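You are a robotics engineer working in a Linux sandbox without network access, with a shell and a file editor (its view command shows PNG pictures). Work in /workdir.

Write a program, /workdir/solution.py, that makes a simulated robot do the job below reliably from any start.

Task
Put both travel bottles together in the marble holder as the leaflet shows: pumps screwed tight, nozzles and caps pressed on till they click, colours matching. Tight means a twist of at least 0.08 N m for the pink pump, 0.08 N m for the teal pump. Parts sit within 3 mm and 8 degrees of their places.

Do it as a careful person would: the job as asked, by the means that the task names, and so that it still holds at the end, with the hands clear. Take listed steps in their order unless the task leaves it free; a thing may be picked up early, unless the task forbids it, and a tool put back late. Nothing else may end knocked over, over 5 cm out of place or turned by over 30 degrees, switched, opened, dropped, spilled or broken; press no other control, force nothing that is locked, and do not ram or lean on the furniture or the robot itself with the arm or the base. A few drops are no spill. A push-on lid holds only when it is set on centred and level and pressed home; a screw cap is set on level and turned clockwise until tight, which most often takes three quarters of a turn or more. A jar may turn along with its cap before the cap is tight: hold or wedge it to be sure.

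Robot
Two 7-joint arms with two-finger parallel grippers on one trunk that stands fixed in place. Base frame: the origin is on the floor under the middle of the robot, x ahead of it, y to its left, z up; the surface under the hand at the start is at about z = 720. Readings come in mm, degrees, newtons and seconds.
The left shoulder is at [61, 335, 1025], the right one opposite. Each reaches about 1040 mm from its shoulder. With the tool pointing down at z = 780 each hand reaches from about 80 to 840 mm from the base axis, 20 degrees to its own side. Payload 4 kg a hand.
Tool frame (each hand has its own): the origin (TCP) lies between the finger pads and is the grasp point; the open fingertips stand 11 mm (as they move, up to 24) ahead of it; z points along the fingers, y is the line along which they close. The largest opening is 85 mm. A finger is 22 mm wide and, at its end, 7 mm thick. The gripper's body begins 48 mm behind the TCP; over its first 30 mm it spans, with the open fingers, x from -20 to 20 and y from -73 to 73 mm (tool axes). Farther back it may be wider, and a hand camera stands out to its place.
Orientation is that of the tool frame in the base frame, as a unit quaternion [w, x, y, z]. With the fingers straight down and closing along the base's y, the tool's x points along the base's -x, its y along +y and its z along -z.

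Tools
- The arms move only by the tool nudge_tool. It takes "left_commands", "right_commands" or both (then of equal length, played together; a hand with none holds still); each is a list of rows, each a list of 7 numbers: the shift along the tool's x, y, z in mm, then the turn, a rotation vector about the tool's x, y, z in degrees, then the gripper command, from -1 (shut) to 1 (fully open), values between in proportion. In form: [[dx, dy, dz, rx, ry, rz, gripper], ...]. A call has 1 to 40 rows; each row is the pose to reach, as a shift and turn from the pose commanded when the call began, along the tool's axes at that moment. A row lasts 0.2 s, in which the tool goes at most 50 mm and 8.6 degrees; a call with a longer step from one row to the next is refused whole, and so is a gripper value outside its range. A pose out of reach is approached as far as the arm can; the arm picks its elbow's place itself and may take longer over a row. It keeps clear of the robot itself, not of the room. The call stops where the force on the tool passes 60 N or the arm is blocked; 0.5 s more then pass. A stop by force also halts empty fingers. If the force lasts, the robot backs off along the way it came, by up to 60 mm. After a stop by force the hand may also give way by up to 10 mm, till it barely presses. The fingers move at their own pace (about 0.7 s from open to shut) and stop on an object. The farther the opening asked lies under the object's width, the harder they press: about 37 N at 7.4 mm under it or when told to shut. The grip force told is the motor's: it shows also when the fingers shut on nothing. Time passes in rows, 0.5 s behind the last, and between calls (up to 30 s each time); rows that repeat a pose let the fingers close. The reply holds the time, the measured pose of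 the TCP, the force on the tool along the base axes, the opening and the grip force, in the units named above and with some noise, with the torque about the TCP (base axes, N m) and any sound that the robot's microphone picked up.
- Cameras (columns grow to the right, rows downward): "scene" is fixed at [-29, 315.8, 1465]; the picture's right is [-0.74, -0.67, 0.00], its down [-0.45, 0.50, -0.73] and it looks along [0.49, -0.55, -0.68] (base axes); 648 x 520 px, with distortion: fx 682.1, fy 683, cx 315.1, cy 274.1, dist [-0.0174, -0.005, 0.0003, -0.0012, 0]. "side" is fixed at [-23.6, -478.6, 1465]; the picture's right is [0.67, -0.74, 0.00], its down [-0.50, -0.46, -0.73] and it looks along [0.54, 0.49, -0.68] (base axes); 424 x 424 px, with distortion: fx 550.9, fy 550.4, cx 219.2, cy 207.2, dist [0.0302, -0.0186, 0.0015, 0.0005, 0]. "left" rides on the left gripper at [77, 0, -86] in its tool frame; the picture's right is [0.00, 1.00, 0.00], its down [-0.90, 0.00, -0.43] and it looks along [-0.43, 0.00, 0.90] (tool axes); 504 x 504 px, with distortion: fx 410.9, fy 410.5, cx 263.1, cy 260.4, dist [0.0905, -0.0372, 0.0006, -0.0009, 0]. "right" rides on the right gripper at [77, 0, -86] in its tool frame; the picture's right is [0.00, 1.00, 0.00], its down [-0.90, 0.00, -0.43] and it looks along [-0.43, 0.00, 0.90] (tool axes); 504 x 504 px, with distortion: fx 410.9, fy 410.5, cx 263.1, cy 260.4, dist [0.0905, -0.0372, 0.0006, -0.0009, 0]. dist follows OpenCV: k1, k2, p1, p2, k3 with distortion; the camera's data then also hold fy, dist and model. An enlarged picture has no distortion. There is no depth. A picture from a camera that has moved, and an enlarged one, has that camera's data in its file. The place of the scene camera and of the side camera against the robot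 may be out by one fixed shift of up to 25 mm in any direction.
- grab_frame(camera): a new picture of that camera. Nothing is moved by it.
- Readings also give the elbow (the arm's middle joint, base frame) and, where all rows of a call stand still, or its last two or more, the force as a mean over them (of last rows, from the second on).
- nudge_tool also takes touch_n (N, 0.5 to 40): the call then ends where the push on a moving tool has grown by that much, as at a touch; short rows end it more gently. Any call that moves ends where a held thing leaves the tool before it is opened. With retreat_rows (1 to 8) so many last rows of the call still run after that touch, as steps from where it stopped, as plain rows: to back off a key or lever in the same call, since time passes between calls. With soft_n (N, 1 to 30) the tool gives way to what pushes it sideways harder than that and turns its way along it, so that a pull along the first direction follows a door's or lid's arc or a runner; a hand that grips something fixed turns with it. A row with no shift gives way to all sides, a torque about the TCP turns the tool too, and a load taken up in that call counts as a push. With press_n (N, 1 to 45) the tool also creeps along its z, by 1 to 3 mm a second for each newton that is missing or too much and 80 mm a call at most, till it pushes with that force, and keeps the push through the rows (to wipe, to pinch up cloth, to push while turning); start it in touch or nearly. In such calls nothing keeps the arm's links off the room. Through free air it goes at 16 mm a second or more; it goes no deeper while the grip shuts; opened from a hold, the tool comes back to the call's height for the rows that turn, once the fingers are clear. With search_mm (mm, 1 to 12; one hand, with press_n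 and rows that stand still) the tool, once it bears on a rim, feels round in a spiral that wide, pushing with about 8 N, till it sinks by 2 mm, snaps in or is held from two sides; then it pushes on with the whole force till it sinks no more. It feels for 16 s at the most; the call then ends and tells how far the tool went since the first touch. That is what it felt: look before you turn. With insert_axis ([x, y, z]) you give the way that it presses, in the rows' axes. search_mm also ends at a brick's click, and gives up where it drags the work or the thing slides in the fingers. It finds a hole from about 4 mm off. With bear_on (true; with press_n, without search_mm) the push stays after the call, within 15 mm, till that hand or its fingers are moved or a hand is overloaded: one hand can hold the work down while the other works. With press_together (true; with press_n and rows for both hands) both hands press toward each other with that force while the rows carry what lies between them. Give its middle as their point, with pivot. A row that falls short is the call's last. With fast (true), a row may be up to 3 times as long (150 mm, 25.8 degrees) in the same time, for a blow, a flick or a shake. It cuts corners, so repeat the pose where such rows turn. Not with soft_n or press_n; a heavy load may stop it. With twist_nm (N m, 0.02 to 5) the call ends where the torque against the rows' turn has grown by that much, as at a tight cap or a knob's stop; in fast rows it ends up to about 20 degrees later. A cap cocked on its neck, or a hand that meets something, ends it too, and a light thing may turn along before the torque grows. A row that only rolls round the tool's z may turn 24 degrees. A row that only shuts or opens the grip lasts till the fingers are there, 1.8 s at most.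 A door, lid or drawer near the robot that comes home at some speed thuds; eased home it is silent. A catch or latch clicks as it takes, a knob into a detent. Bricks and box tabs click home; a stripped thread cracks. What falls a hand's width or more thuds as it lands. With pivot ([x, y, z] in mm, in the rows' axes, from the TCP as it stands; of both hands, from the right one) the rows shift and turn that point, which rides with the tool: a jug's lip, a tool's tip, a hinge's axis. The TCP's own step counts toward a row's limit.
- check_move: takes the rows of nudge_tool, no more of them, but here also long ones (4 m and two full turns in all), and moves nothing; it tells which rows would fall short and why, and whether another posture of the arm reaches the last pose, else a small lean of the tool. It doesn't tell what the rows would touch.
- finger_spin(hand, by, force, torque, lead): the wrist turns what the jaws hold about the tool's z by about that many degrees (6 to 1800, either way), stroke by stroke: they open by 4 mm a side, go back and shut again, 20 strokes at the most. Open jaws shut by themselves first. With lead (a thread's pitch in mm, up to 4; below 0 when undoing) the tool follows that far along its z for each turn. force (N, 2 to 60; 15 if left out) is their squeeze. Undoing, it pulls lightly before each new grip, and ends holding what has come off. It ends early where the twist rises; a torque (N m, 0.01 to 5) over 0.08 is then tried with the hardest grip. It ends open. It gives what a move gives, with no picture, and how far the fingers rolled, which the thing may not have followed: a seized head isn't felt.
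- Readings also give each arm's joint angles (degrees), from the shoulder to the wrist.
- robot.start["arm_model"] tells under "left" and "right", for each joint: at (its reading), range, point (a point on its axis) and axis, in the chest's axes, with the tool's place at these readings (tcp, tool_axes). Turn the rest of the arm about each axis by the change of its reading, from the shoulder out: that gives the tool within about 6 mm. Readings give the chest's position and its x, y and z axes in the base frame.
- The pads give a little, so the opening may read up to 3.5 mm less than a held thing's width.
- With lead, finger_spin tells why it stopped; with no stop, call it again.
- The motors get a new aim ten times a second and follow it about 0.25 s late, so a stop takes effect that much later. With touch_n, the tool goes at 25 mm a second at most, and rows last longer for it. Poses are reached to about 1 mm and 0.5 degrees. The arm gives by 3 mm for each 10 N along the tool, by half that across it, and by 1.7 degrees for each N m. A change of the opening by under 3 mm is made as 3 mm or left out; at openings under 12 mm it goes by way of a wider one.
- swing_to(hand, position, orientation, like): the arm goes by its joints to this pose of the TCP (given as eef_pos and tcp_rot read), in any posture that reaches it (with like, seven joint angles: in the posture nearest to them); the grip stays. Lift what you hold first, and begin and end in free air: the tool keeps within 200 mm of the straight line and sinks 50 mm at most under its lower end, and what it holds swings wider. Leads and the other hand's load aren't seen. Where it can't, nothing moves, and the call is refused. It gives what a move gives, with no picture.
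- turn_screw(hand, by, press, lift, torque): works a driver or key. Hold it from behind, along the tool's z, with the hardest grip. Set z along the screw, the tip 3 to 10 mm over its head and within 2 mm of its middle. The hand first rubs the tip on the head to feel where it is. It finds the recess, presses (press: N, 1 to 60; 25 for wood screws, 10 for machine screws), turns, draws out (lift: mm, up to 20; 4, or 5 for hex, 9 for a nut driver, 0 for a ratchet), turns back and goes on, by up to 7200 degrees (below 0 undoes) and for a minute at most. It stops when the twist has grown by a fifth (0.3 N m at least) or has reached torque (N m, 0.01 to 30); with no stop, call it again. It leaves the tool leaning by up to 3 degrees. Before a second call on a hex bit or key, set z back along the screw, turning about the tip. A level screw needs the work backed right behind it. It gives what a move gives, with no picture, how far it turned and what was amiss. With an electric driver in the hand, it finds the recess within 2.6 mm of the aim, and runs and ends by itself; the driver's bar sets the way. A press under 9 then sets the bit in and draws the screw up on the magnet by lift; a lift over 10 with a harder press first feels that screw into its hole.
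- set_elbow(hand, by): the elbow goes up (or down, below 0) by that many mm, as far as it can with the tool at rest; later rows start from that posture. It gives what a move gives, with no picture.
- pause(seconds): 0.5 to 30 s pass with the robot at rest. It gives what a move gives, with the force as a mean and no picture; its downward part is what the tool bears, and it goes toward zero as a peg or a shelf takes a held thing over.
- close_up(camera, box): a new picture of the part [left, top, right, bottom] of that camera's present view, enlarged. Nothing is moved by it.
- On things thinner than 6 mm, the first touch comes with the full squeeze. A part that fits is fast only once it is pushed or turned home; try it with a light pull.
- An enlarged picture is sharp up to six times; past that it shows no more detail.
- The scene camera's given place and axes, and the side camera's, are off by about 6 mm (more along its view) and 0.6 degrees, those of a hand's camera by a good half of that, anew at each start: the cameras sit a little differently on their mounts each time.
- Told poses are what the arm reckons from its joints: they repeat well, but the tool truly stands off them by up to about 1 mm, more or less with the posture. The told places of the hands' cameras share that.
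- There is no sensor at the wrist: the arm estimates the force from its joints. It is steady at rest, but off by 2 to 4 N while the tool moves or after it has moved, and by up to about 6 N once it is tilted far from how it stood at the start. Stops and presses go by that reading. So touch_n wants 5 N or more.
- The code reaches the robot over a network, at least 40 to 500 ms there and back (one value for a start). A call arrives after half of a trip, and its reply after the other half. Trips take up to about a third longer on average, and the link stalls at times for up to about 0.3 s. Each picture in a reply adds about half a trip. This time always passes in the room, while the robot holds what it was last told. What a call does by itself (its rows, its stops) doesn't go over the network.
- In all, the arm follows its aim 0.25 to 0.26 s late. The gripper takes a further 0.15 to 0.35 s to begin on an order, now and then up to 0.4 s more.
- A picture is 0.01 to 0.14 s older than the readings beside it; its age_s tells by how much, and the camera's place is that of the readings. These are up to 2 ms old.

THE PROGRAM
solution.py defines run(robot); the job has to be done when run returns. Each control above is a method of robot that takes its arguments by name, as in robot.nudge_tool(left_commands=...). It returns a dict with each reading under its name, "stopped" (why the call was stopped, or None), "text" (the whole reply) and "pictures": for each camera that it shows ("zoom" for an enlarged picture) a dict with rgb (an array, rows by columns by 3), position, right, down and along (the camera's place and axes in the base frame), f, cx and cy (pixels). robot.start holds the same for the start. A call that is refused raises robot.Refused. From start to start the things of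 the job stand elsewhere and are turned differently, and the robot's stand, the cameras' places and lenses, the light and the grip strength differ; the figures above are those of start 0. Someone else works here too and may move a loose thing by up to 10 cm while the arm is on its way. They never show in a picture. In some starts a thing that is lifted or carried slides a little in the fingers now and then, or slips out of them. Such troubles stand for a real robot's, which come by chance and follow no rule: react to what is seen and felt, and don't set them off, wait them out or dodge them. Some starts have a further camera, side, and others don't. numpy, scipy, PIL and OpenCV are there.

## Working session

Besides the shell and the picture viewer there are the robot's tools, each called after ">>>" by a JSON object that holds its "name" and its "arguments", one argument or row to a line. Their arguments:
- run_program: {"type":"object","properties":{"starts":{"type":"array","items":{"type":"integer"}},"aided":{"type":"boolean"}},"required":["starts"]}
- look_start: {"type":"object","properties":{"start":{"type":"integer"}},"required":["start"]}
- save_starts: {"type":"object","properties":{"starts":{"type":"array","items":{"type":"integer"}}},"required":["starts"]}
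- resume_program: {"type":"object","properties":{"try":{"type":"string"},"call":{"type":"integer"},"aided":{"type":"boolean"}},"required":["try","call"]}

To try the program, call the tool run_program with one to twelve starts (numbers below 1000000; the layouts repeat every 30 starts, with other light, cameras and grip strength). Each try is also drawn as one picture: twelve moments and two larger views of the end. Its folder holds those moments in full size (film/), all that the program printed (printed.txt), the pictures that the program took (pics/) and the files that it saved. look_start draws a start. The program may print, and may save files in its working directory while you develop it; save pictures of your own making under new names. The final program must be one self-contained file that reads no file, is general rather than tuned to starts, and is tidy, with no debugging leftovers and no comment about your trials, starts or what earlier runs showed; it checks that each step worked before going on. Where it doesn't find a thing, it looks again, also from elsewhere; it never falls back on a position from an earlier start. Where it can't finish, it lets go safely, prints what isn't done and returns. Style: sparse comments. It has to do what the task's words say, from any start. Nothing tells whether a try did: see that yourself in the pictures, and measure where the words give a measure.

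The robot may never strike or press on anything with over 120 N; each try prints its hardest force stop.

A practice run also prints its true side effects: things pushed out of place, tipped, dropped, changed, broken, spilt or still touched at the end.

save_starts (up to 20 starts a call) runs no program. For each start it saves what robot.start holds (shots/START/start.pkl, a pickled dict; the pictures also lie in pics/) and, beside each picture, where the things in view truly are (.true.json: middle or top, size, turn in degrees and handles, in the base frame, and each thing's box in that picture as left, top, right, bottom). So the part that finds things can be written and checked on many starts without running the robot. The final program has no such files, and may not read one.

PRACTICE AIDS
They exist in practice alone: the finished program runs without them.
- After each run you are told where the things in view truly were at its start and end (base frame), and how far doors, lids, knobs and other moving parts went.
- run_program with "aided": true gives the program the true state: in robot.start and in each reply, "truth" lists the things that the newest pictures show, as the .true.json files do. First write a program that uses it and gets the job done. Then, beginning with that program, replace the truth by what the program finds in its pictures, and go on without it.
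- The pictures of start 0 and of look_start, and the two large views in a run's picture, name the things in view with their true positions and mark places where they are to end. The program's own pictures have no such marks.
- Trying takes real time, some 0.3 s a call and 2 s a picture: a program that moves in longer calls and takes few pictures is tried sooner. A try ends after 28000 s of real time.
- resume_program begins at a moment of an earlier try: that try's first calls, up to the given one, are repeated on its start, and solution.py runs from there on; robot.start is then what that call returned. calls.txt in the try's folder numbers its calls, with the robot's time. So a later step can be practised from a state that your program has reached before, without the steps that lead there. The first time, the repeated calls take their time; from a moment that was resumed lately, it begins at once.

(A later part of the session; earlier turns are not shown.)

View /workdir/dev/a.png

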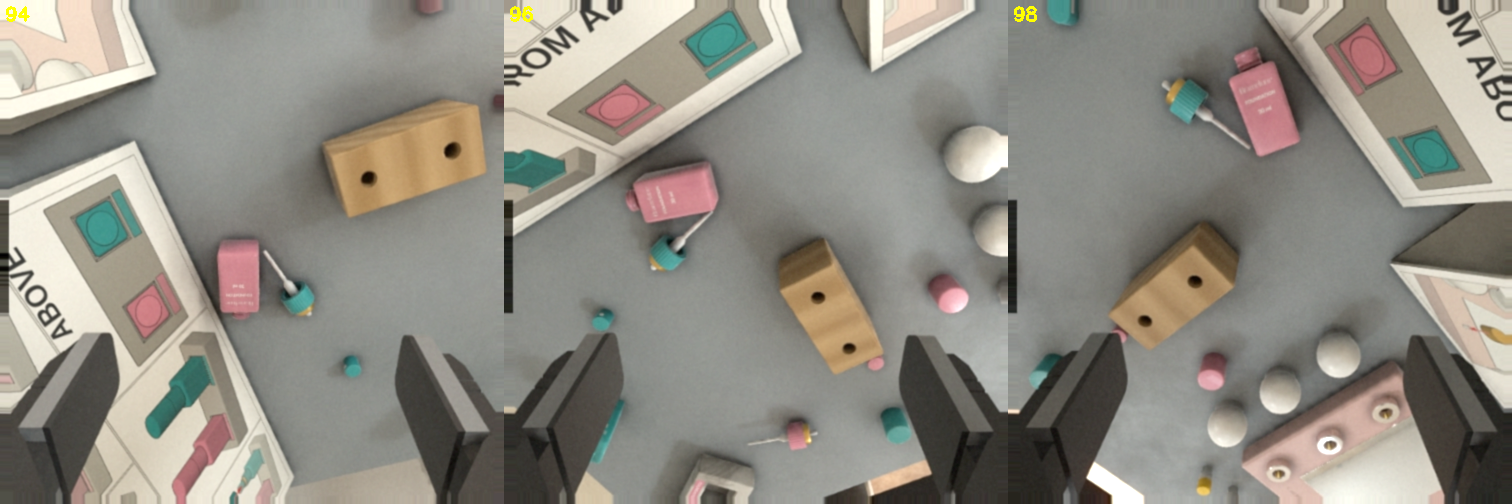

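```bash
cd /workdir; ls; wc -l src/*; cat build.sh; cat src/c_arm.py
```

```text
build.sh
dev
log.txt
pics
rec.pkl
runs
shots
solution.py
src
start0
  161 src/a_shapes.py
  432 src/b_vision.py
  287 src/c_arm.py
  791 src/d_job.py
 1671 total
#!/bin/bash
cd /workdir; cat src/a_shapes.py src/b_vision.py src/c_arm.py src/d_job.py > solution.py
[ "$1" = final ] || cat dev/debug.py >> solution.py
python -c "import ast;ast.parse(open('/workdir/solution.py').read())" && wc -l solution.py
# ---------------------------------------------------------------- arms

DOWN = np.diag([-1.0, 1.0, -1.0])
CAMERA = np.array([77.0, 0.0, -86.0])
OPEN = 85.0
SKYLINE = TABLE + 122


class Pose(namedtuple("Pose", "p yaw tilt")):
    """A tool pose: fingers down, tilted about their closing line, turned about the vertical."""

    @property
    def R(self):
        return turned(self.yaw, self.tilt) @ DOWN

    def moved(self, shift):
        return self._replace(p=self.p + shift)

    def toward(self, goal, share):
        return Pose(*[a + (b - a) * share for a, b in zip(self, goal)])

    def at_height(self, z):
        return self.moved(UP * (z - self.p[2]))

    def sighting(self, point, angle):
        """Shifted level, so that the camera has the point at that angle from the fingers' direction."""
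        ray = self.R @ turned(0, -angle)[:, 2]
        eye = self.p + self.R @ CAMERA
        return self.moved(point - eye - ray * (point - eye)[2] / ray[2])


class Grip(namedtuple("Grip", "offset pitch width skew", defaults=[0])):
    """Where a part is in the tool's frame, how it is tilted and turned against it, and its width there."""

    def carrying(self, part, R, p):
        return part.at(R @ DOWN @ turned(self.skew, self.pitch), p + R @ self.offset)

    def placing(self, point, yaw, tilt=0.0):
        pose = Pose(point, yaw, tilt - self.pitch)
        return pose.moved(-pose.R @ self.offset)


def fingertip(opening):
    return 11 + 57 * (np.sqrt(1 - (opening / 114 - .105) ** 2) - .766)


def gripper_boxes(opening):
    """Lower and upper corners of the blocks that make up the y > 0 half of a hand."""
    tip, y = fingertip(opening), opening / 2
    return np.array([
        [[-11, y, tip - 22], [11, y + 7.5, tip]],
        [[-13.5, y, tip - 32], [13.5, y + 15, tip - 22]],
        [[-14, y, tip - 42], [14, y + 24, tip - 32]],
        [[-20, 0, -78], [20, y + 31, tip - 42]],
        [[-15, 0, -78], [15, y * .7 + 42, tip - 54]],
        [[-15, 0, -78], [15, y * .4 + 55, tip - 65]],
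        [[-15, 0, -78], [15, y * .2 + 64, -58]],
        [[-40, 0, -150], [40, 70, -72]],
        [[30, 0, -130], [102, 25, -70]],
        [[-50, 0, -330], [95, 52, -140]]])


def underside(tilt, opening):
    """Height of the hand's lowest point, from the TCP."""
    up = Pose(0, 0, tilt).R[2]
    return (gripper_boxes(opening) * up).min(1).sum(1).min()


def clearance(pose, opening, points):
    q = (points - pose.p) @ pose.R
    q[:, 1] = abs(q[:, 1])
    q = q[(q[:, 1] < 100) & (abs(q[:, 0] - 25) < 105) & (q[:, 2] < 50)]
    gaps = [norm(np.maximum(np.maximum(lo - q, q - hi), 0)).min(initial=25) for lo, hi in gripper_boxes(opening)]
    return min(gaps)


class Hand:
    def __init__(self, robot, side):
        self.robot, self.side, self.lens = robot, side, Lens()
        self.readings = dict(robot.start)
        model = robot.start["arm_model"][side]
        points, tcp = np.array(model["point"], float), np.array(model["tcp"], float)
        self.shoulder = np.array(robot.start["chest position"]) + points[1] @ np.array(robot.start["chest axes"])
        self.links = norm(np.diff([points[1], points[3], points[5], tcp], axis=0))
        self.roll_sign = np.sign(np.dot(model["axis"][6], tcp - points[5]))
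        self.home = np.array([300, np.sign(self.shoulder[1]) * 480, TABLE + 360])
        self.opening, self.part, self.grip, self.heard = OPEN, None, None, ""
        self.mishaps, self.skyline, self.touched = [], SKYLINE, None
        self.reckon()

    def read(self, name):
        return np.array(self.readings[f"{self.side}_{name}"], float)

    def measured(self):
        w, x, y, z = self.read("tcp_rot")
        return Rotation.from_quat([x, y, z, w]).as_matrix(), self.read("eef_pos")

    def reckon(self):
        """Takes the pose from the readings; the last joint tells how the wrist is wound."""
        R, p = self.aim = self.measured()
        self.samples = 0
        forearm = p - self.links[2] * R[:, 2] - self.read("elbow")
        wound = bearing(forearm) + 180 - self.roll_sign * self.read("joint angles")[6]
        yaw = wound + wrap(bearing(R[:, 1]) - 90 - wound)
        self.pose = Pose(p, yaw, np.degrees(np.arctan2(R[2, 0], -R[2, 2])))

    def wind(self, pose):
        """The same pose, with the count of turns at which the wrist can hold it."""
        azimuth = bearing(pose.p - self.links[2] * pose.R[:, 2] - self.shoulder)
        return pose._replace(yaw=azimuth + (pose.yaw - azimuth) % 360)

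    def elbow_for(self, wrist):
        upper, fore, _ = self.links
        d, out = norm(wrist - self.shoulder), unit(wrist - self.shoulder)
        along = (upper ** 2 - fore ** 2 + d ** 2) / (2 * d)
        return self.shoulder + along * out + unit(UP - out[2] * out) * np.sqrt(max(upper ** 2 - along ** 2, 0))

    def ease(self, *poses):
        """Roughly the degrees left to the nearest joint limit; below 0 is out of reach."""
        margins = [30.0]
        for pose in poses:
            x, y, z = pose.R.T
            wrist = pose.p - self.links[2] * z
            forearm = unit(wrist - self.elbow_for(wrist))
            d, bend = norm(wrist - self.shoulder), np.degrees(np.arccos(forearm @ z))
            level = (pose.yaw - bearing(wrist - self.shoulder)) % 360
            swing = wrap(np.degrees(np.arctan2(-forearm @ y, -forearm @ x)) - level)
            apart = min(norm((p - self.home * [1, -1, 1])[:2]) for p in (pose.p, wrist))
            margins += [(self.links[:2].sum() - 8 - d) / 2, (d - 270) / 3, 110 - bend, bend - 18, 85 - abs(swing),
                        168 - abs(level + swing - 180), 168 - abs(level - 180), (apart - 220) / 2, wrist[0] - 130]
            if any(norm(pose.p - m.p) < 40 and abs(wrap(pose.yaw - m.yaw)) < 20 and abs(pose.tilt - m.tilt) < 6
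                   for m in self.mishaps):
                margins.append(.5)
        return min(margins)

    def call(self, name, **arguments):
        try:
            reply = getattr(self.robot, name)(**arguments)
        except self.robot.Refused as refusal:
            raise Trouble(f"{name} was refused: {refusal}")
        self.readings.update(reply)
        self.heard += str(reply.get("heard") or "")
        return reply

    def send(self, steps, **options):
        rows = [[*map(float, step), float(self.opening / (OPEN / 2) - 1)] for step in steps]
        return self.call("nudge_tool", **{f"{self.side}_commands": rows}, **options)

    def move(self, goal, pace=40, again=True, **options):
        """Goes in a straight line, or as far as a touch that was asked for."""
        start = self.pose
        angle = np.hypot(goal.yaw - start.yaw, goal.tilt - start.tilt)
        if angle > 160:
            self.move(start.toward(goal, .5), pace)
            return self.move(goal, pace)
        R, p = self.aim
        count = int(np.clip(1.5 * max(norm(goal.p - p) / pace, angle / 8) + 1.5, 1, 38))
        t = np.arange(1, count + 1) / count
        path = [start._replace(p=p).toward(goal, s) for s in (t if options else np.r_[t * t * (3 - 2 * t), 1])]
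        stop = self.send([[*(q.p - p) @ R, *rotvec(R.T @ q.R)] for q in path], **options).get("stopped")
        now_R, now_p = self.measured()
        if stop or norm(now_p - goal.p) > 3.5 or norm(rotvec(goal.R.T @ now_R)) > 3:
            self.reckon()
            if options and ("as much as was asked" in str(stop) or not stop and norm((now_p - goal.p)[:2]) < 3):
                return
            if "left the tool" in str(stop):
                raise Trouble(f"the {self.part} slipped out of the fingers")
            if again and not stop:
                return self.move(goal, pace, False, **options)
            self.mishaps.append(goal)
            raise Trouble(f"the {self.side} hand did not get there: {stop or 'out of reach'}")
        # each move lands a little off the commanded pose, so that pose is tracked by a running mean
        self.samples = min(self.samples + 1, 5)
        self.aim = (goal.R @ spin(rotvec(goal.R.T @ now_R) / self.samples), goal.p + (now_p - goal.p) / self.samples)
        self.pose = goal

    def lower(self, goal, force=7):
        """Feels its way to the goal; gives the distance by which a touch kept it short."""
        self.move(goal, 5, touch_n=force)
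        self.touched = self.read("eef_pos")
        return self.touched[2] - goal.p[2]

    def reach(self, goal, what):
        if self.lower(self.wind(goal), 8) > 2.5:
            self.mishaps.append(goal)
            raise Trouble(f"the hand met something at the {what}")

    def press(self, force, shift):
        steps = [[*shift @ self.pose.R * share, 0, 0, 0] for share in (.5, 1, 1, 1, 1)]
        self.send(steps, press_n=force, insert_axis=(-UP @ self.pose.R).tolist())
        self.reckon()

    def push(self, *forces):
        """Presses with these forces in turn till a click is heard, steering against the arm's sideways give."""
        before, total = 4, np.zeros(3)
        inward = unit((self.shoulder - self.touched) * LEVEL)
        for force in forces:
            if self.heard:
                break
            shift = inward * .085 * (force - before) + (self.touched - self.read("eef_pos")) * LEVEL
            self.press(force, shift)
            before, total = force, total + shift
        if before > 4:
            self.press(4, -total)
        return "snap" in self.heard or "click" in self.heard

    def set_opening(self, opening):
        if opening != self.opening:
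            self.opening = float(np.clip(opening, 0, OPEN))
            self.send([[0] * 6] * 2)

    def cruise(self, tilt, part=None, grip=None):
        """The TCP's height at which the hand and its load pass over everything on the table."""
        part, grip = part or self.part, grip or self.grip
        if not part:
            return SKYLINE - underside(tilt, 30)
        load = grip.carrying(part, Pose(0, 0, tilt).R, 0).place(part.shape.skin)
        return self.skyline - min(underside(tilt, 30), load[:, 2].min())

    def rise(self):
        height = self.cruise(self.pose.tilt)
        if self.pose.p[2] < height - 3:
            self.move(self.pose.at_height(height), 25 if self.part else 40)

    def travel(self, goal):
        """Goes over everything, with the fingers straightened on the way where the wrist needs that."""
        self.rise()
        start, goal = self.pose, self.wind(goal)
        level = [start.toward(goal, s)._replace(tilt=0.0) for s in (0, .5, 1)]
        first, middle, last = [p.at_height(max(p.p[2], self.cruise(0))) for p in level]
        enough = min(self.ease(start, goal), 5) - 1

        def merit(route):
            return min(enough, self.ease(*[a.toward(b, s) for a, b in zip([start] + route, route)
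                                           for s in np.linspace(0, 1, 9)]))

        for pose in max(([goal], [middle, goal], [first, goal], [last, goal], [first, last, goal]), key=merit):
            self.move(pose, 30 if self.part else 45)
        self.lift_elbow()

    @property
    def twisted(self):
        _, lean, twist, _, _, bend, _ = self.read("joint angles")
        return lean < -25 or abs(twist) > 100 or bend < 0

    def lift_elbow(self):
        _, lean, twist = self.read("joint angles")[:3]
        if lean > 15 and abs(twist) > 45:
            self.call("set_elbow", hand=self.side, by=150)

    def park(self):
        """Goes aside and takes up the usual posture."""
        azimuth = bearing(self.home - self.shoulder)
        pose = Pose(self.home, azimuth + 180, 0.0)
        if self.read("joint angles")[5] < 0:
            self.move(self.pose.at_height(self.home[2]))
        elif norm(self.pose.p - self.home) > 10:
            self.travel(pose)
        if abs(self.read("joint angles")[2]) > 25 or self.twisted:
            self.call("swing_to", hand=self.side, position=self.home.tolist(), like=[-abs(azimuth), 0, 0, 100, 0, 80, 0],
                      orientation=np.roll(Rotation.from_matrix(pose.R).as_quat(), 1).tolist())
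            self.reckon()

    def look_at_load(self):
        """A picture without the finger pads, which mirror the colour of what they hold."""
        view, (R, p) = self.look(), self.measured()
        y, tip = self.grip.width / 2, fingertip(self.grip.width)
        finger = block(12, 5, tip - 40, tip + 1)
        view.blind = [view.project(p + (finger + [0, side * (y + 4), 0]) @ R.T) for side in (-1, 1)]
        return view

    def look(self, point=None, size=0):
        """A picture; with a point, enlarged to show a field of that size around it."""
        if point is not None:
            R, p = self.measured()
            first = self.robot.start["pictures"][self.side]
            q = ((point - p) @ R - CAMERA) @ turned(0, -25.5)
            side = len(first["rgb"])
            half = np.clip(first["f"] * size / 2 / q[2], side / 10, side / 2)
            middle = np.clip(np.array([q[1], -q[0]]) / q[2] * first["f"] + [first["cx"], first["cy"]],
                             half, side - half)
            if half < .4 * side:
                box = [int(v) for v in (*(middle - half), *(middle - half + int(2 * half)))]
                return View(self.call("close_up", camera=self.side, box=box)["pictures"]["zoom"], self.lens)
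        return View(self.call("grab_frame", camera=self.side)["pictures"][self.side], self.lens)
```

```bash
cd /workdir; sed -n 1,480p src/d_job.py
```

```text
# ---------------------------------------------------------------- the job

Grasp = namedtuple("Grasp", "score hand pose opening grip")
TORQUE_NOISE, TIGHT = .16, .35
YAWS = range(0, 360, 15)
BITE = {"bottle": -10.0, "pump": 6.5, "nozzle": 4.5, "cap": 5.0, "rest": -14.0}
FIRST_CONTACT = {"bottle": TABLE + 57, "pump": TABLE + 135, "nozzle": TABLE + 104, "cap": TABLE + 117}
RESTS_AT = {"bottle": SEATED["bottle"], "pump": PUMP_LOOSE, "nozzle": TABLE + 103, "cap": TABLE + 98}
SLACK = {"bottle": 9, "pump": 6, "nozzle": 3, "cap": 3}
NUDGE = {"bottle": 2.5, "pump": 3.5, "nozzle": 1.7, "cap": 1.7}


def width(part):
    return 2 * part.shape.radius


def grip_on(part, tilt, pitch):
    """A grip that keeps the fingertips' lower corner just off the table."""
    bite = 6.5 if part.lying and part.kind != "nozzle" else BITE[part.kind]
    x, (sin, cos) = 0.0, (np.sin(np.radians(tilt)), np.cos(np.radians(tilt)))
    if tilt:
        x = np.sign(tilt) * min(0, (part.height - 2.2 - bite * cos) / abs(sin) - 11)
    return Grip(np.array([x, 0, fingertip(width(part)) - bite]), pitch, width(part))


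def usual_ways(part):
    """How a thing can be taken as it lies: the tool's yaw and tilt, and the grip."""
    if part.lying:
        ways = [(part.yaw, tilt, 90 - tilt) for tilt in (45, 35, 55, 20, 0, -20)]
        ways += [(part.yaw + 180, tilt, -90 - tilt) for tilt in (0, 20, 35, -20)]
    elif part.lean > 90:
        ways = [(yaw, tilt, 180 - tilt) for yaw in YAWS for tilt in (0, 20, 45, 55)]
    else:
        step = {"bottle": 90, "rest": 180}.get(part.kind, 15)
        ways = [(part.yaw + turn, tilt, -tilt) for turn in range(0, 360, step) for tilt in (0, 20, 35)]
    return [(yaw, tilt, grip_on(part, tilt, pitch)) for yaw, tilt, pitch in ways]


def odd_ways(part):
    """Ways to fetch a thing out of a corner: off its middle, by its ends, or a pump by its tube."""
    plain, ways = [(yaw, grip) for yaw, tilt, grip in usual_ways(part) if not tilt], []
    if part.lying and part.kind in PUSH_FITS:
        plain += [(yaw - 90, grip._replace(skew=90, width=2 * part.shape.foot)) for yaw, grip in plain]
    for yaw, grip in plain:
        far = 22 if part.kind == "rest" or part.kind == "bottle" and part.lying else 7
        ways += [(yaw, 0, grip._replace(offset=grip.offset + [x, 0, 0])) for x in (0, -far, far)]
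        if part.kind == "pump":
            offset = np.array([-np.sign(grip.pitch) * 46, 0, fingertip(4.4) - 6.5])
            ways.append((yaw, 0, Grip(offset, grip.pitch, 4.4)))
    return ways


def nudges(kind, yaw, attempt):
    """The sideways shifts at which a part is offered to its place, one after the other."""
    if kind == "pump":
        return [turned(yaw)[:, 0] * NUDGE[kind] * (0, 0, 1, -1)[attempt % 4]]
    ring = [turned(yaw + 30 * attempt + side)[:, 0] for side in (0, 180, 60, 240, 120, 300)]
    return [np.zeros(3)] + [side * NUDGE[kind] * (1, 1.5)[attempt % 2] for side in ring]


class Job:
    def __init__(self, robot):
        self.hands = [Hand(robot, "left"), Hand(robot, "right")]
        self.things, self.placed, self.done, self.footprint = {}, set(), set(), []
        self.clutter = self.fixed = self.current = None
        self.survey_shifts = cycle([(0, 0, 0), (-60, -40, -20), (-25, 45, 0)])

    @property
    def holder(self):
        return self.things["marble", "holder"]

    def stack(self, colour):
        return [self.things[colour, kind] for kind in PARTS if (colour, kind) in self.placed]

    def use(self, hand):
        self.give_way(hand)
        if not hand.lens.calibrated:
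            self.calibrate(hand)

    def give_way(self, hand):
        for other in self.hands:
            if other is not hand or other.twisted and not other.part:
                other.park()

    # ------------------------------------------------------------ looking

    def survey(self):
        """Looks over the whole table, each time from other places; gives the keys of what it found."""
        views, pairs, shift = [], [], next(self.survey_shifts)
        for hand in self.hands:
            self.give_way(hand)
            ys = [30, 120, 210] if hand.side == "left" else [-90, -180, -270, -360]
            for x, tilt in ((680, 28), (530, 22), (380, 15)):
                row = []
                for y in ys:
                    pose = Pose(np.add([x, y, TABLE + 400], shift), 180, tilt)
                    hand.travel(pose.moved(-pose.R @ CAMERA))
                    row.append(hand.look())
                    row[-1].learn_white()
                views += row
                pairs += zip(row, row[1:])
                ys.reverse()
        if not self.placed:
            self.clutter = Clutter(pairs)
        found = self.update(views, 7)
        if not self.things:
            raise Trouble("nothing of the job is in sight")
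        self.clutter.forget(self.things.values())
        self.fixed = self.clutter.surface()
        self.footprint += [t.p[:2] for t in self.things.values()]
        return found

    def update(self, views, tolerance):
        """Takes over the places of the things that these views show; gives their keys."""
        stacks = [t.p[:2] for t in map(self.things.get, self.placed)]
        found = find(views, tolerance, lambda p: self.clutter.in_front(p) and
                     all(norm(p[:2] - s) > 21 for s in stacks))
        found = {key: t for key, t in found.items() if key not in self.placed and not self.is_held(key)}
        for key, thing in found.items():
            if key[1] == "holder" and key in self.things:
                self.shift_holder(thing, 0, 0)
            else:
                self.things[key] = thing
        return set(found)

    def is_held(self, key):
        return any(h.part is not None and (h.part.colour, h.part.kind) == key for h in self.hands)

    def shift_holder(self, first, turn, shift):
        """Sets the holder, with all that is in it, to a turn and shift from a pose."""
        change, origin = turned(first.yaw + turn - self.holder.yaw), self.holder.p
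        for thing in [self.holder] + self.stack("pink") + self.stack("teal"):
            thing.R, thing.p = change @ thing.R, first.p + shift + change @ (thing.p - origin)

    def viewpoint(self, hand, point, yaw, angle, height=0):
        """The easiest pose from which the hand sees a point, tilted outward if it lies far."""
        points = self.obstacles(point, ())
        poses = [Pose(UP * (hand.cruise(tilt) + height), yaw, tilt).sighting(point, angle) for tilt in (0, 20, 35)]
        return next((p for p in poses if hand.ease(p) > 3 and clearance(p, OPEN, points) > 10), None)

    def look_round(self, hand, point, count, stations=((16, 110),), tolerance=4):
        """Looks at a place from several sides and takes over what is there."""
        azimuth, views = bearing(point - hand.shoulder), []
        turns = np.linspace(60, 300, count)
        for i, turn in enumerate(turns if hand.pose.yaw < azimuth + 180 else turns[::-1]):
            pose = self.viewpoint(hand, point, azimuth + turn, *stations[i % len(stations)])
            if pose:
                hand.travel(pose)
                views.append(hand.look())
        return views, self.update(views, tolerance)

    def calibrate(self, hand):
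        """Finds the camera's true mounting from views of the parts with the wrist turned all round."""
        parts = [t for key, t in self.things.items() if t.kind in PARTS and key not in self.placed]
        middle = hand.shoulder + unit(np.mean([t.p for t in parts], 0) - hand.shoulder) * 560
        hand.set_opening(OPEN)
        for part in sorted(parts, key=lambda t: norm(t.p - middle) + 60 * (t.kind != "bottle"))[:3]:
            views, found = self.look_round(hand, part.p, 6, ((10, 10), (28, 100), (28, 10), (10, 100)), 9)
            things = [self.things[key] for key in found if key[1] != "rest"]
            things = sorted((t for t in things if sum(v.shows(t.p, 30) for v in views) > 3),
                            key=lambda t: norm(t.p - part.p))[:4]
            if things:
                settle(views, things, hand.lens, (10, 5, 2.5, 1.2, .7))
                if max(np.median([agreement([v], t) for v in views]) for t in things) > .7:
                    hand.lens.calibrated = True
                    return
            hand.lens.error = np.zeros(6)
        raise Trouble(f"the {hand.side} camera could not be calibrated")

    def looker(self, point):
        hand = min(self.hands, key=lambda h: (not h.lens.calibrated, norm(point - h.shoulder)))
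        self.use(hand)
        hand.set_opening(OPEN)
        return hand

    def search(self, key, near=None):
        """Finds a thing that isn't where it was: first near that place, then all over the table."""
        if near is not None and key in self.look_round(self.looker(near), near, 4)[1]:
            return
        if key not in self.survey() and not (key[1] in PUSH_FITS and self.search_holder(key)):
            raise Trouble(f"the {' '.join(key)} is not in sight")

    def search_holder(self, key):
        """Looks for a small part that has fallen onto the holder's top."""
        hand = self.looker(self.holder.p)
        views = [v.lowered(self.holder.height) for v in self.look_round(hand, self.holder.p, 6)[0]]
        for score, thing in candidates(views, *key, 4):
            thing.p = thing.p + UP * self.holder.height
            if score > .04 and (abs((thing.p - self.holder.p) @ self.holder.R) < [72, 34, 20]).all():
                self.things[key] = thing
                return True
        return False

    def recheck(self, hand, part, close):
        """Refines a loose thing's place from where the hand is; tells whether it still lies as it was known to."""
        view = hand.look(part.p, (75 if close else 170) + 60 * (part.kind not in PUSH_FITS))
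        trial = part.at(part.R, part.p)
        settle([view], [trial], gates=(8, 4, 2, 1, .7))
        if agreement([view], trial) < .55:
            hand.rise()
            self.search((part.colour, part.kind), part.p)
            return False
        part.R, part.p = trial.R, trial.p
        if close:
            return True
        for key, thing in self.things.items():
            if thing is not part and key not in self.placed and thing.kind != "holder" and view.shows(thing.p, 0):
                trial = thing.at(thing.R, thing.p)
                settle([view], [trial])
                if agreement([view], trial, within=1.2) > .4:
                    thing.R, thing.p = trial.R, trial.p
        if part.kind in PUSH_FITS and view.reversed(part):
            part.R = part.R @ turned(0, 180)
            return False
        return True

    def check_holder(self, views, colour):
        """Refines the holder's place and that of one bottle in it; tells whether they are still there."""
        first, stack = self.holder.at(self.holder.R, self.holder.p), self.stack(colour)
        things = [self.holder] + self.stack("pink") + self.stack("teal")
        before, results = poses_of(things), []
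        for turn, gates in (0, (3, 1.5, .8)), (0, (14, 7, 3, 1.5, .8)), (-8, (5, 3, 1.5, .8)):
            shift = (first.R - turned(turn) @ first.R) @ POCKET[colour]
            fit(views, things, [10, 10, 10], lambda x: self.shift_holder(first, turn + x[2], shift + [*x[:2], 0]), gates)
            start = poses_of(stack)

            def change(x):
                for thing, R, p in start:
                    thing.R, thing.p = turned(x[2]) @ R, p + [x[0], x[1], 0]

            if stack:
                fit(views, stack, [2, 2, 3], change, (2.5, 1.2, .7))
            seen = {t: agreement(views, t, [u for u in things[1:] if u is not t])
                    for t in things if t.kind in ("holder", "bottle")}
            if seen[stack[0] if stack else self.holder] > .5:
                results.append((sum(seen.values()), poses_of(things)))
            restore(before)
        restore(max(results, key=lambda r: r[0])[1] if results else before)
        return bool(results)

    def check_grip(self, hand, view):
        """Measures how the part sits in the fingers; most likely it can only have slid down."""
        (R, p), first = hand.measured(), hand.grip
        held = first.carrying(hand.part, R, p)
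        axes = R.T @ turned(hand.pose.yaw)

        def change(x):
            hand.grip = first._replace(offset=first.offset + axes @ x[:3], pitch=first.pitch + x[3])
            now = hand.grip.carrying(held, R, p)
            held.R, held.p = now.R, now.p

        results, fits = [(.3, first)], [([.01, .5, 3, .01], (3, 1.5, .7), 0), ([.01, .5, 8, .01], (12, 6, 3, 1.5, .7), .03)]
        if held.kind not in PUSH_FITS:
            fits.append(([5, .5, 8, 12], (16, 8, 4, 2, 1, .6), .15))
        for spreads, gates, handicap in fits:
            fit([view], [held], spreads, change, gates)
            results.append((agreement([view], held, within=.6) - handicap, hand.grip))
            if results[-1][0] > .47:
                return
        hand.grip = max(results, key=lambda r: r[0])[1]
        if hand.grip is first:
            raise Trouble(f"the {held} is not in the fingers as it should be")

    def check_tube(self, hand, view):
        """Corrects the grip on a pump by where the end of its tube is seen."""
        R, p = hand.measured()
        pump, ahead = hand.grip.carrying(hand.part, R, p), turned(hand.pose.yaw)[:, 0]
        longer = view.tube_end(pump)
        if longer is not None:
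            rays = [(q - view.pose()[1]) for q in (pump.p, pump.place(-UP * pump.shape.foot))]
            to_collar, to_end = [ray / (ray @ ahead) for ray in rays]
            far = longer / (to_end[2] - .7 * to_collar[2])
            hand.grip = hand.grip._replace(offset=hand.grip.offset + .7 * far * to_collar @ R,
                                           pitch=hand.grip.pitch - np.degrees(.3 * far / pump.shape.foot))

    def check_from_side(self, hand, view, stack):
        """A slanting view only tells whether the bottle is there, and its place across the view."""
        start, across = poses_of(stack), hand.pose.R[:, 1]

        def change(x):
            restore((thing, R, p + across * x[0] + UP * x[1]) for thing, R, p in start)

        shift = fit([view], stack, [2, 2], change, (4, 2, 1))
        seen = agreement([view], stack[0], stack[1:], 1.2) > .45 and norm(shift) < 4
        change([shift[0] * seen, 0])
        return seen

    def side_views(self, hand, part):
        hand.set_opening(OPEN)
        top, points = np.r_[part.p[:2], TABLE + 75], self.obstacles(part.p, ())
        options = []
        for yaw in YAWS:
            pose = Pose(UP * hand.cruise(0), yaw, 0.0).sighting(top, 40)
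            poses = [pose.moved(pose.R[:, 1] * side) for side in (-25, 25)]
            options.append((min(hand.ease(*poses), 3 * min(clearance(p, OPEN, points) for p in poses) - 30)
                            - abs(wrap(yaw - self.holder.yaw + 90, 180)) / 6
                            - abs(hand.wind(pose).yaw - hand.pose.yaw) / 25, yaw, poses))
        views = []
        for pose in max(options)[2]:
            hand.travel(pose)
            views.append(hand.look(top - UP * 5, 130))
        return views

    def inspect(self, hand, part):
        """Measures the newest part in the holder; gives how far it is off its axis, or None if it isn't seen."""
        views, stack, results = self.side_views(hand, part), self.stack(part.colour), []
        for z in sorted({RESTS_AT[part.kind], SEATED[part.kind]}, key=lambda z: abs(z - part.p[2])):
            part.R, part.p = turned(part.yaw), self.seat(part, z)
            if not self.check_holder(views, part.colour):
                continue
            R, p = part.R, part.p

            def change(x):
                part.R, part.p = spin([x[3], x[4], 0]) @ R, p + x[:3]

            if part is not stack[0]:
                fit(views, stack, [1.5, 1.5, 3, 3, 3], change, (3, 1.5, .7))
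            seen = np.mean([agreement([v], part, stack[:-1], .6) for v in views])
            results.append((seen, z, norm((part.p - self.seat(part, z))[:2]), part.R, part.p))
            if seen > .75:
                break
        if results and max(results)[0] > .5:
            _, _, off, part.R, part.p = max(results)
            return off

    def confirm(self, hand, part):
        """Inspects a part, from another side if need be; looks for it elsewhere if it isn't there."""
        key = part.colour, part.kind
        for _ in range(2):
            off = self.inspect(hand, part)
            if off is not None:
                return off
            hand.mishaps.append(hand.pose)
            self.find_holder(hand, part.colour)
        self.placed.discard(key)
        try:
            self.search(key, np.r_[part.p[:2], TABLE])
        except Trouble:
            self.placed.add(key)
            raise
        raise Trouble(f"the {part} was not in its place")

    def find_holder(self, hand, colour):
        views, found = self.look_round(hand, self.holder.p, 4)
        if not self.check_holder(views, colour) and ("marble", "holder") not in found:
            raise Trouble("the holder is not in sight")

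    # ------------------------------------------------------------ planning

    def obstacles(self, near, ignore):
        points = np.vstack([self.fixed] + [t.place(t.shape.skin) for key, t in self.things.items()
                                           if t not in ignore and not self.is_held(key)])
        return points[norm((points - near)[:, :2]) < 330]

    def seat(self, part, z):
        below = self.things[part.colour, "bottle"].p if part.kind != "bottle" else self.holder.place(POCKET[part.colour])
        return np.r_[below[:2], z]

    def grasps(self, part, hand, ways=usual_ways, ignore=()):
        points, found = self.obstacles(part.p, (part, *ignore)), []
        for yaw, tilt, grip in ways(part):
            pose = grip.placing(part.p, yaw, tilt + grip.pitch)
            ease = hand.ease(pose, pose.at_height(hand.cruise(tilt, part, grip)))
            for spare in (14, 8) if ease > 0 else ():
                room = clearance(pose, grip.width + spare, points)
                if room > 1:
                    cost = abs(tilt - 45) / 2 if part.lean > 45 else abs(tilt) * 1.5
                    cost += (14 - spare) + abs(hand.wind(pose).yaw - hand.pose.yaw) / 40
                    cost += 100 * (not hand.lens.calibrated) + 10 * (ways is odd_ways)
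                    found.append(Grasp(ease + 4 * min(room, 10) - cost, hand, pose, grip.width + spare, grip))
        return found

    def seat_poses(self, hand, part, grip):
        """The ways in which a part held like this can be set in its place, as (score, yaw, hover)."""
        if abs(grip.pitch) > (8 if part.kind in PUSH_FITS else 62):
            return []
        point = self.seat(part, RESTS_AT[part.kind])
        points, found = self.obstacles(point, (part, *self.stack(part.colour))), []
        target, angle = self.holder.p if part.kind == "bottle" else self.seat(part, TABLE + 62), 11
        if part.kind == "pump":
            x, _, z = grip.carrying(part, np.eye(3), 0).place(-UP * part.shape.foot) - CAMERA
            angle = np.degrees(np.arctan2(-x, z))
        for yaw in self.holder.yaw + np.arange(0, 360, 90 if part.kind == "bottle" else 15):
            pose = grip.placing(point, yaw)
            hover = pose.at_height(hand.cruise(pose.tilt, part, grip) + 8).sighting(target, angle)
            ease = hand.ease(pose, hover, pose.at_height(hover.p[2]))
            if ease > 0:
                room = min(clearance(p, width(part) + 14, points) for p in (pose, hover))
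                if room > 4:
                    turn = abs(hand.wind(pose).yaw - hand.pose.yaw)
                    found.append((ease + 2 * min(room, 15) - turn / 30, yaw, hover))
        return sorted(found, key=lambda s: -s[0])

    def can_work(self, hand, part):
        point = self.seat(part, TABLE + 150)
        return hand.ease(Pose(point, bearing(point - hand.shoulder) + 180, 0.0)) > 4

    def direct_grasp(self, part, hands=None):
        """The best grasp from which the part can go straight to its place, or be turned toward upright."""
        if part.toppled:
            options = [g for hand in hands or self.hands for g in self.grasps(part, hand) if g.pose.tilt >= 45]
            return max(options, key=lambda g: g.score, default=None)
        options = []
        for hand in hands or self.hands:
            seats = {}
            for grasp in self.grasps(part, hand) if self.can_work(hand, part) else ():
                if part.lying and grasp.grip.pitch < 0:
                    continue
                if grasp.grip.pitch not in seats:
                    seats[grasp.grip.pitch] = self.seat_poses(hand, part, grasp.grip)
                if seats[grasp.grip.pitch]:
                    idle = 10 * (norm(hand.pose.p - hand.home) < 10)
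                    options.append(grasp._replace(score=grasp.score + seats[grasp.grip.pitch][0][0] - idle))
        return max(options, key=lambda g: g.score, default=None)

    def loose_grasp(self, part, hands=None, ignore=()):
        options = [g for hand in hands or self.hands for ways in (usual_ways, odd_ways)
                   for g in self.grasps(part, hand, ways, ignore)]
        return max(options, key=lambda g: g.score, default=None)

    def free_place(self, hand, part, grip, tilt, onward=True):
        """A pose for putting a part down in the open, from where it can go on to its place."""
        points = self.obstacles(self.holder.p, (part,))
        hull = cv2.convexHull(np.float32(self.footprint))
        grid = np.mgrid[200:850:15, -400:400:15].reshape(2, -1).T.astype(float)
        inside = np.array([cv2.pointPolygonTest(hull, tuple(q), True) for q in grid])
        everything = np.vstack([self.fixed] + [t.place(t.shape.skin) for t in self.things.values() if t is not part])
        around = cKDTree(everything[:, :2])
        room = around.query(grid)[0]
        merit = np.minimum(room, 65) + np.minimum(inside, 40) - norm(grid - (hand.pose.p + self.holder.p)[:2] / 2) / 8
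        merit[(inside < -5) | (room < 30)] = -np.inf
        z = TABLE + (part.shape.radius if abs(tilt) == 90 else part.shape.foot)
        best, tried = None, []
        for i in np.argsort(-merit):
            if merit[i] == -np.inf or len(tried) > 40 or best and len(tried) > 5:
                break
            if any(norm(grid[i] - q) < 35 for q in tried):
                continue
            tried.append(grid[i])
            points = self.obstacles(np.r_[grid[i], z], (part,))
            onward_score = {}
            for yaw in range(0, 360, 30):
                there = part.at(turned(yaw + grip.skew, tilt), [*grid[i], z])
                pose = grip.placing(there.p, yaw, tilt)
                pose = pose.at_height(max(pose.p[2], TABLE + 1.5 - underside(pose.tilt, grip.width)))
                ease = hand.ease(pose, pose.at_height(hand.cruise(pose.tilt)))
                if (ease < 3 or clearance(pose, grip.width + 14, points) < 6
                        or around.query(there.place(part.shape.skin)[::5, :2])[0].min() < 10):
                    continue
                way = yaw if there.lying else yaw % 90 * (part.kind == "bottle")
                if way not in onward_score:
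                    grasp = self.direct_grasp(there) if onward else None
                    onward_score[way] = grasp.score if grasp else -200 * onward
                score = ease / 2 + merit[i] + onward_score[way] - abs(hand.wind(pose).yaw - hand.pose.yaw) / 30
                if onward_score[way] > -200 and (not best or score > best[0]):
                    best = score, pose
        if not best and onward:
            return self.free_place(hand, part, grip, tilt, False)
        if not best:
            raise Trouble(f"there is no free place for the {part}")
        return best[1]

    # ------------------------------------------------------------ handling

    def pick(self, part, grasp, choose):
        """Goes for a loose thing, looking again on the way; tells whether it could be taken as planned."""
        hand = grasp.hand
        above = grasp.pose.at_height(hand.cruise(grasp.pose.tilt))
        hand.travel(max((above.sighting(part.p, 20), above), key=lambda p: min(hand.ease(p), 5)))
        grasp = self.recheck(hand, part, False) and choose(part, [hand])
        if not grasp:
            return False
        hand.travel(grasp.pose.at_height(hand.cruise(grasp.pose.tilt)))
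        hand.set_opening(grasp.opening)
        hand.reach(grasp.pose.moved(UP * 35), part)
        if not self.recheck(hand, part, True):
            return False
        yaw = grasp.pose.yaw
        if part.lying or part.kind in ("bottle", "rest"):
            yaw += wrap(part.yaw - yaw, 90)
```

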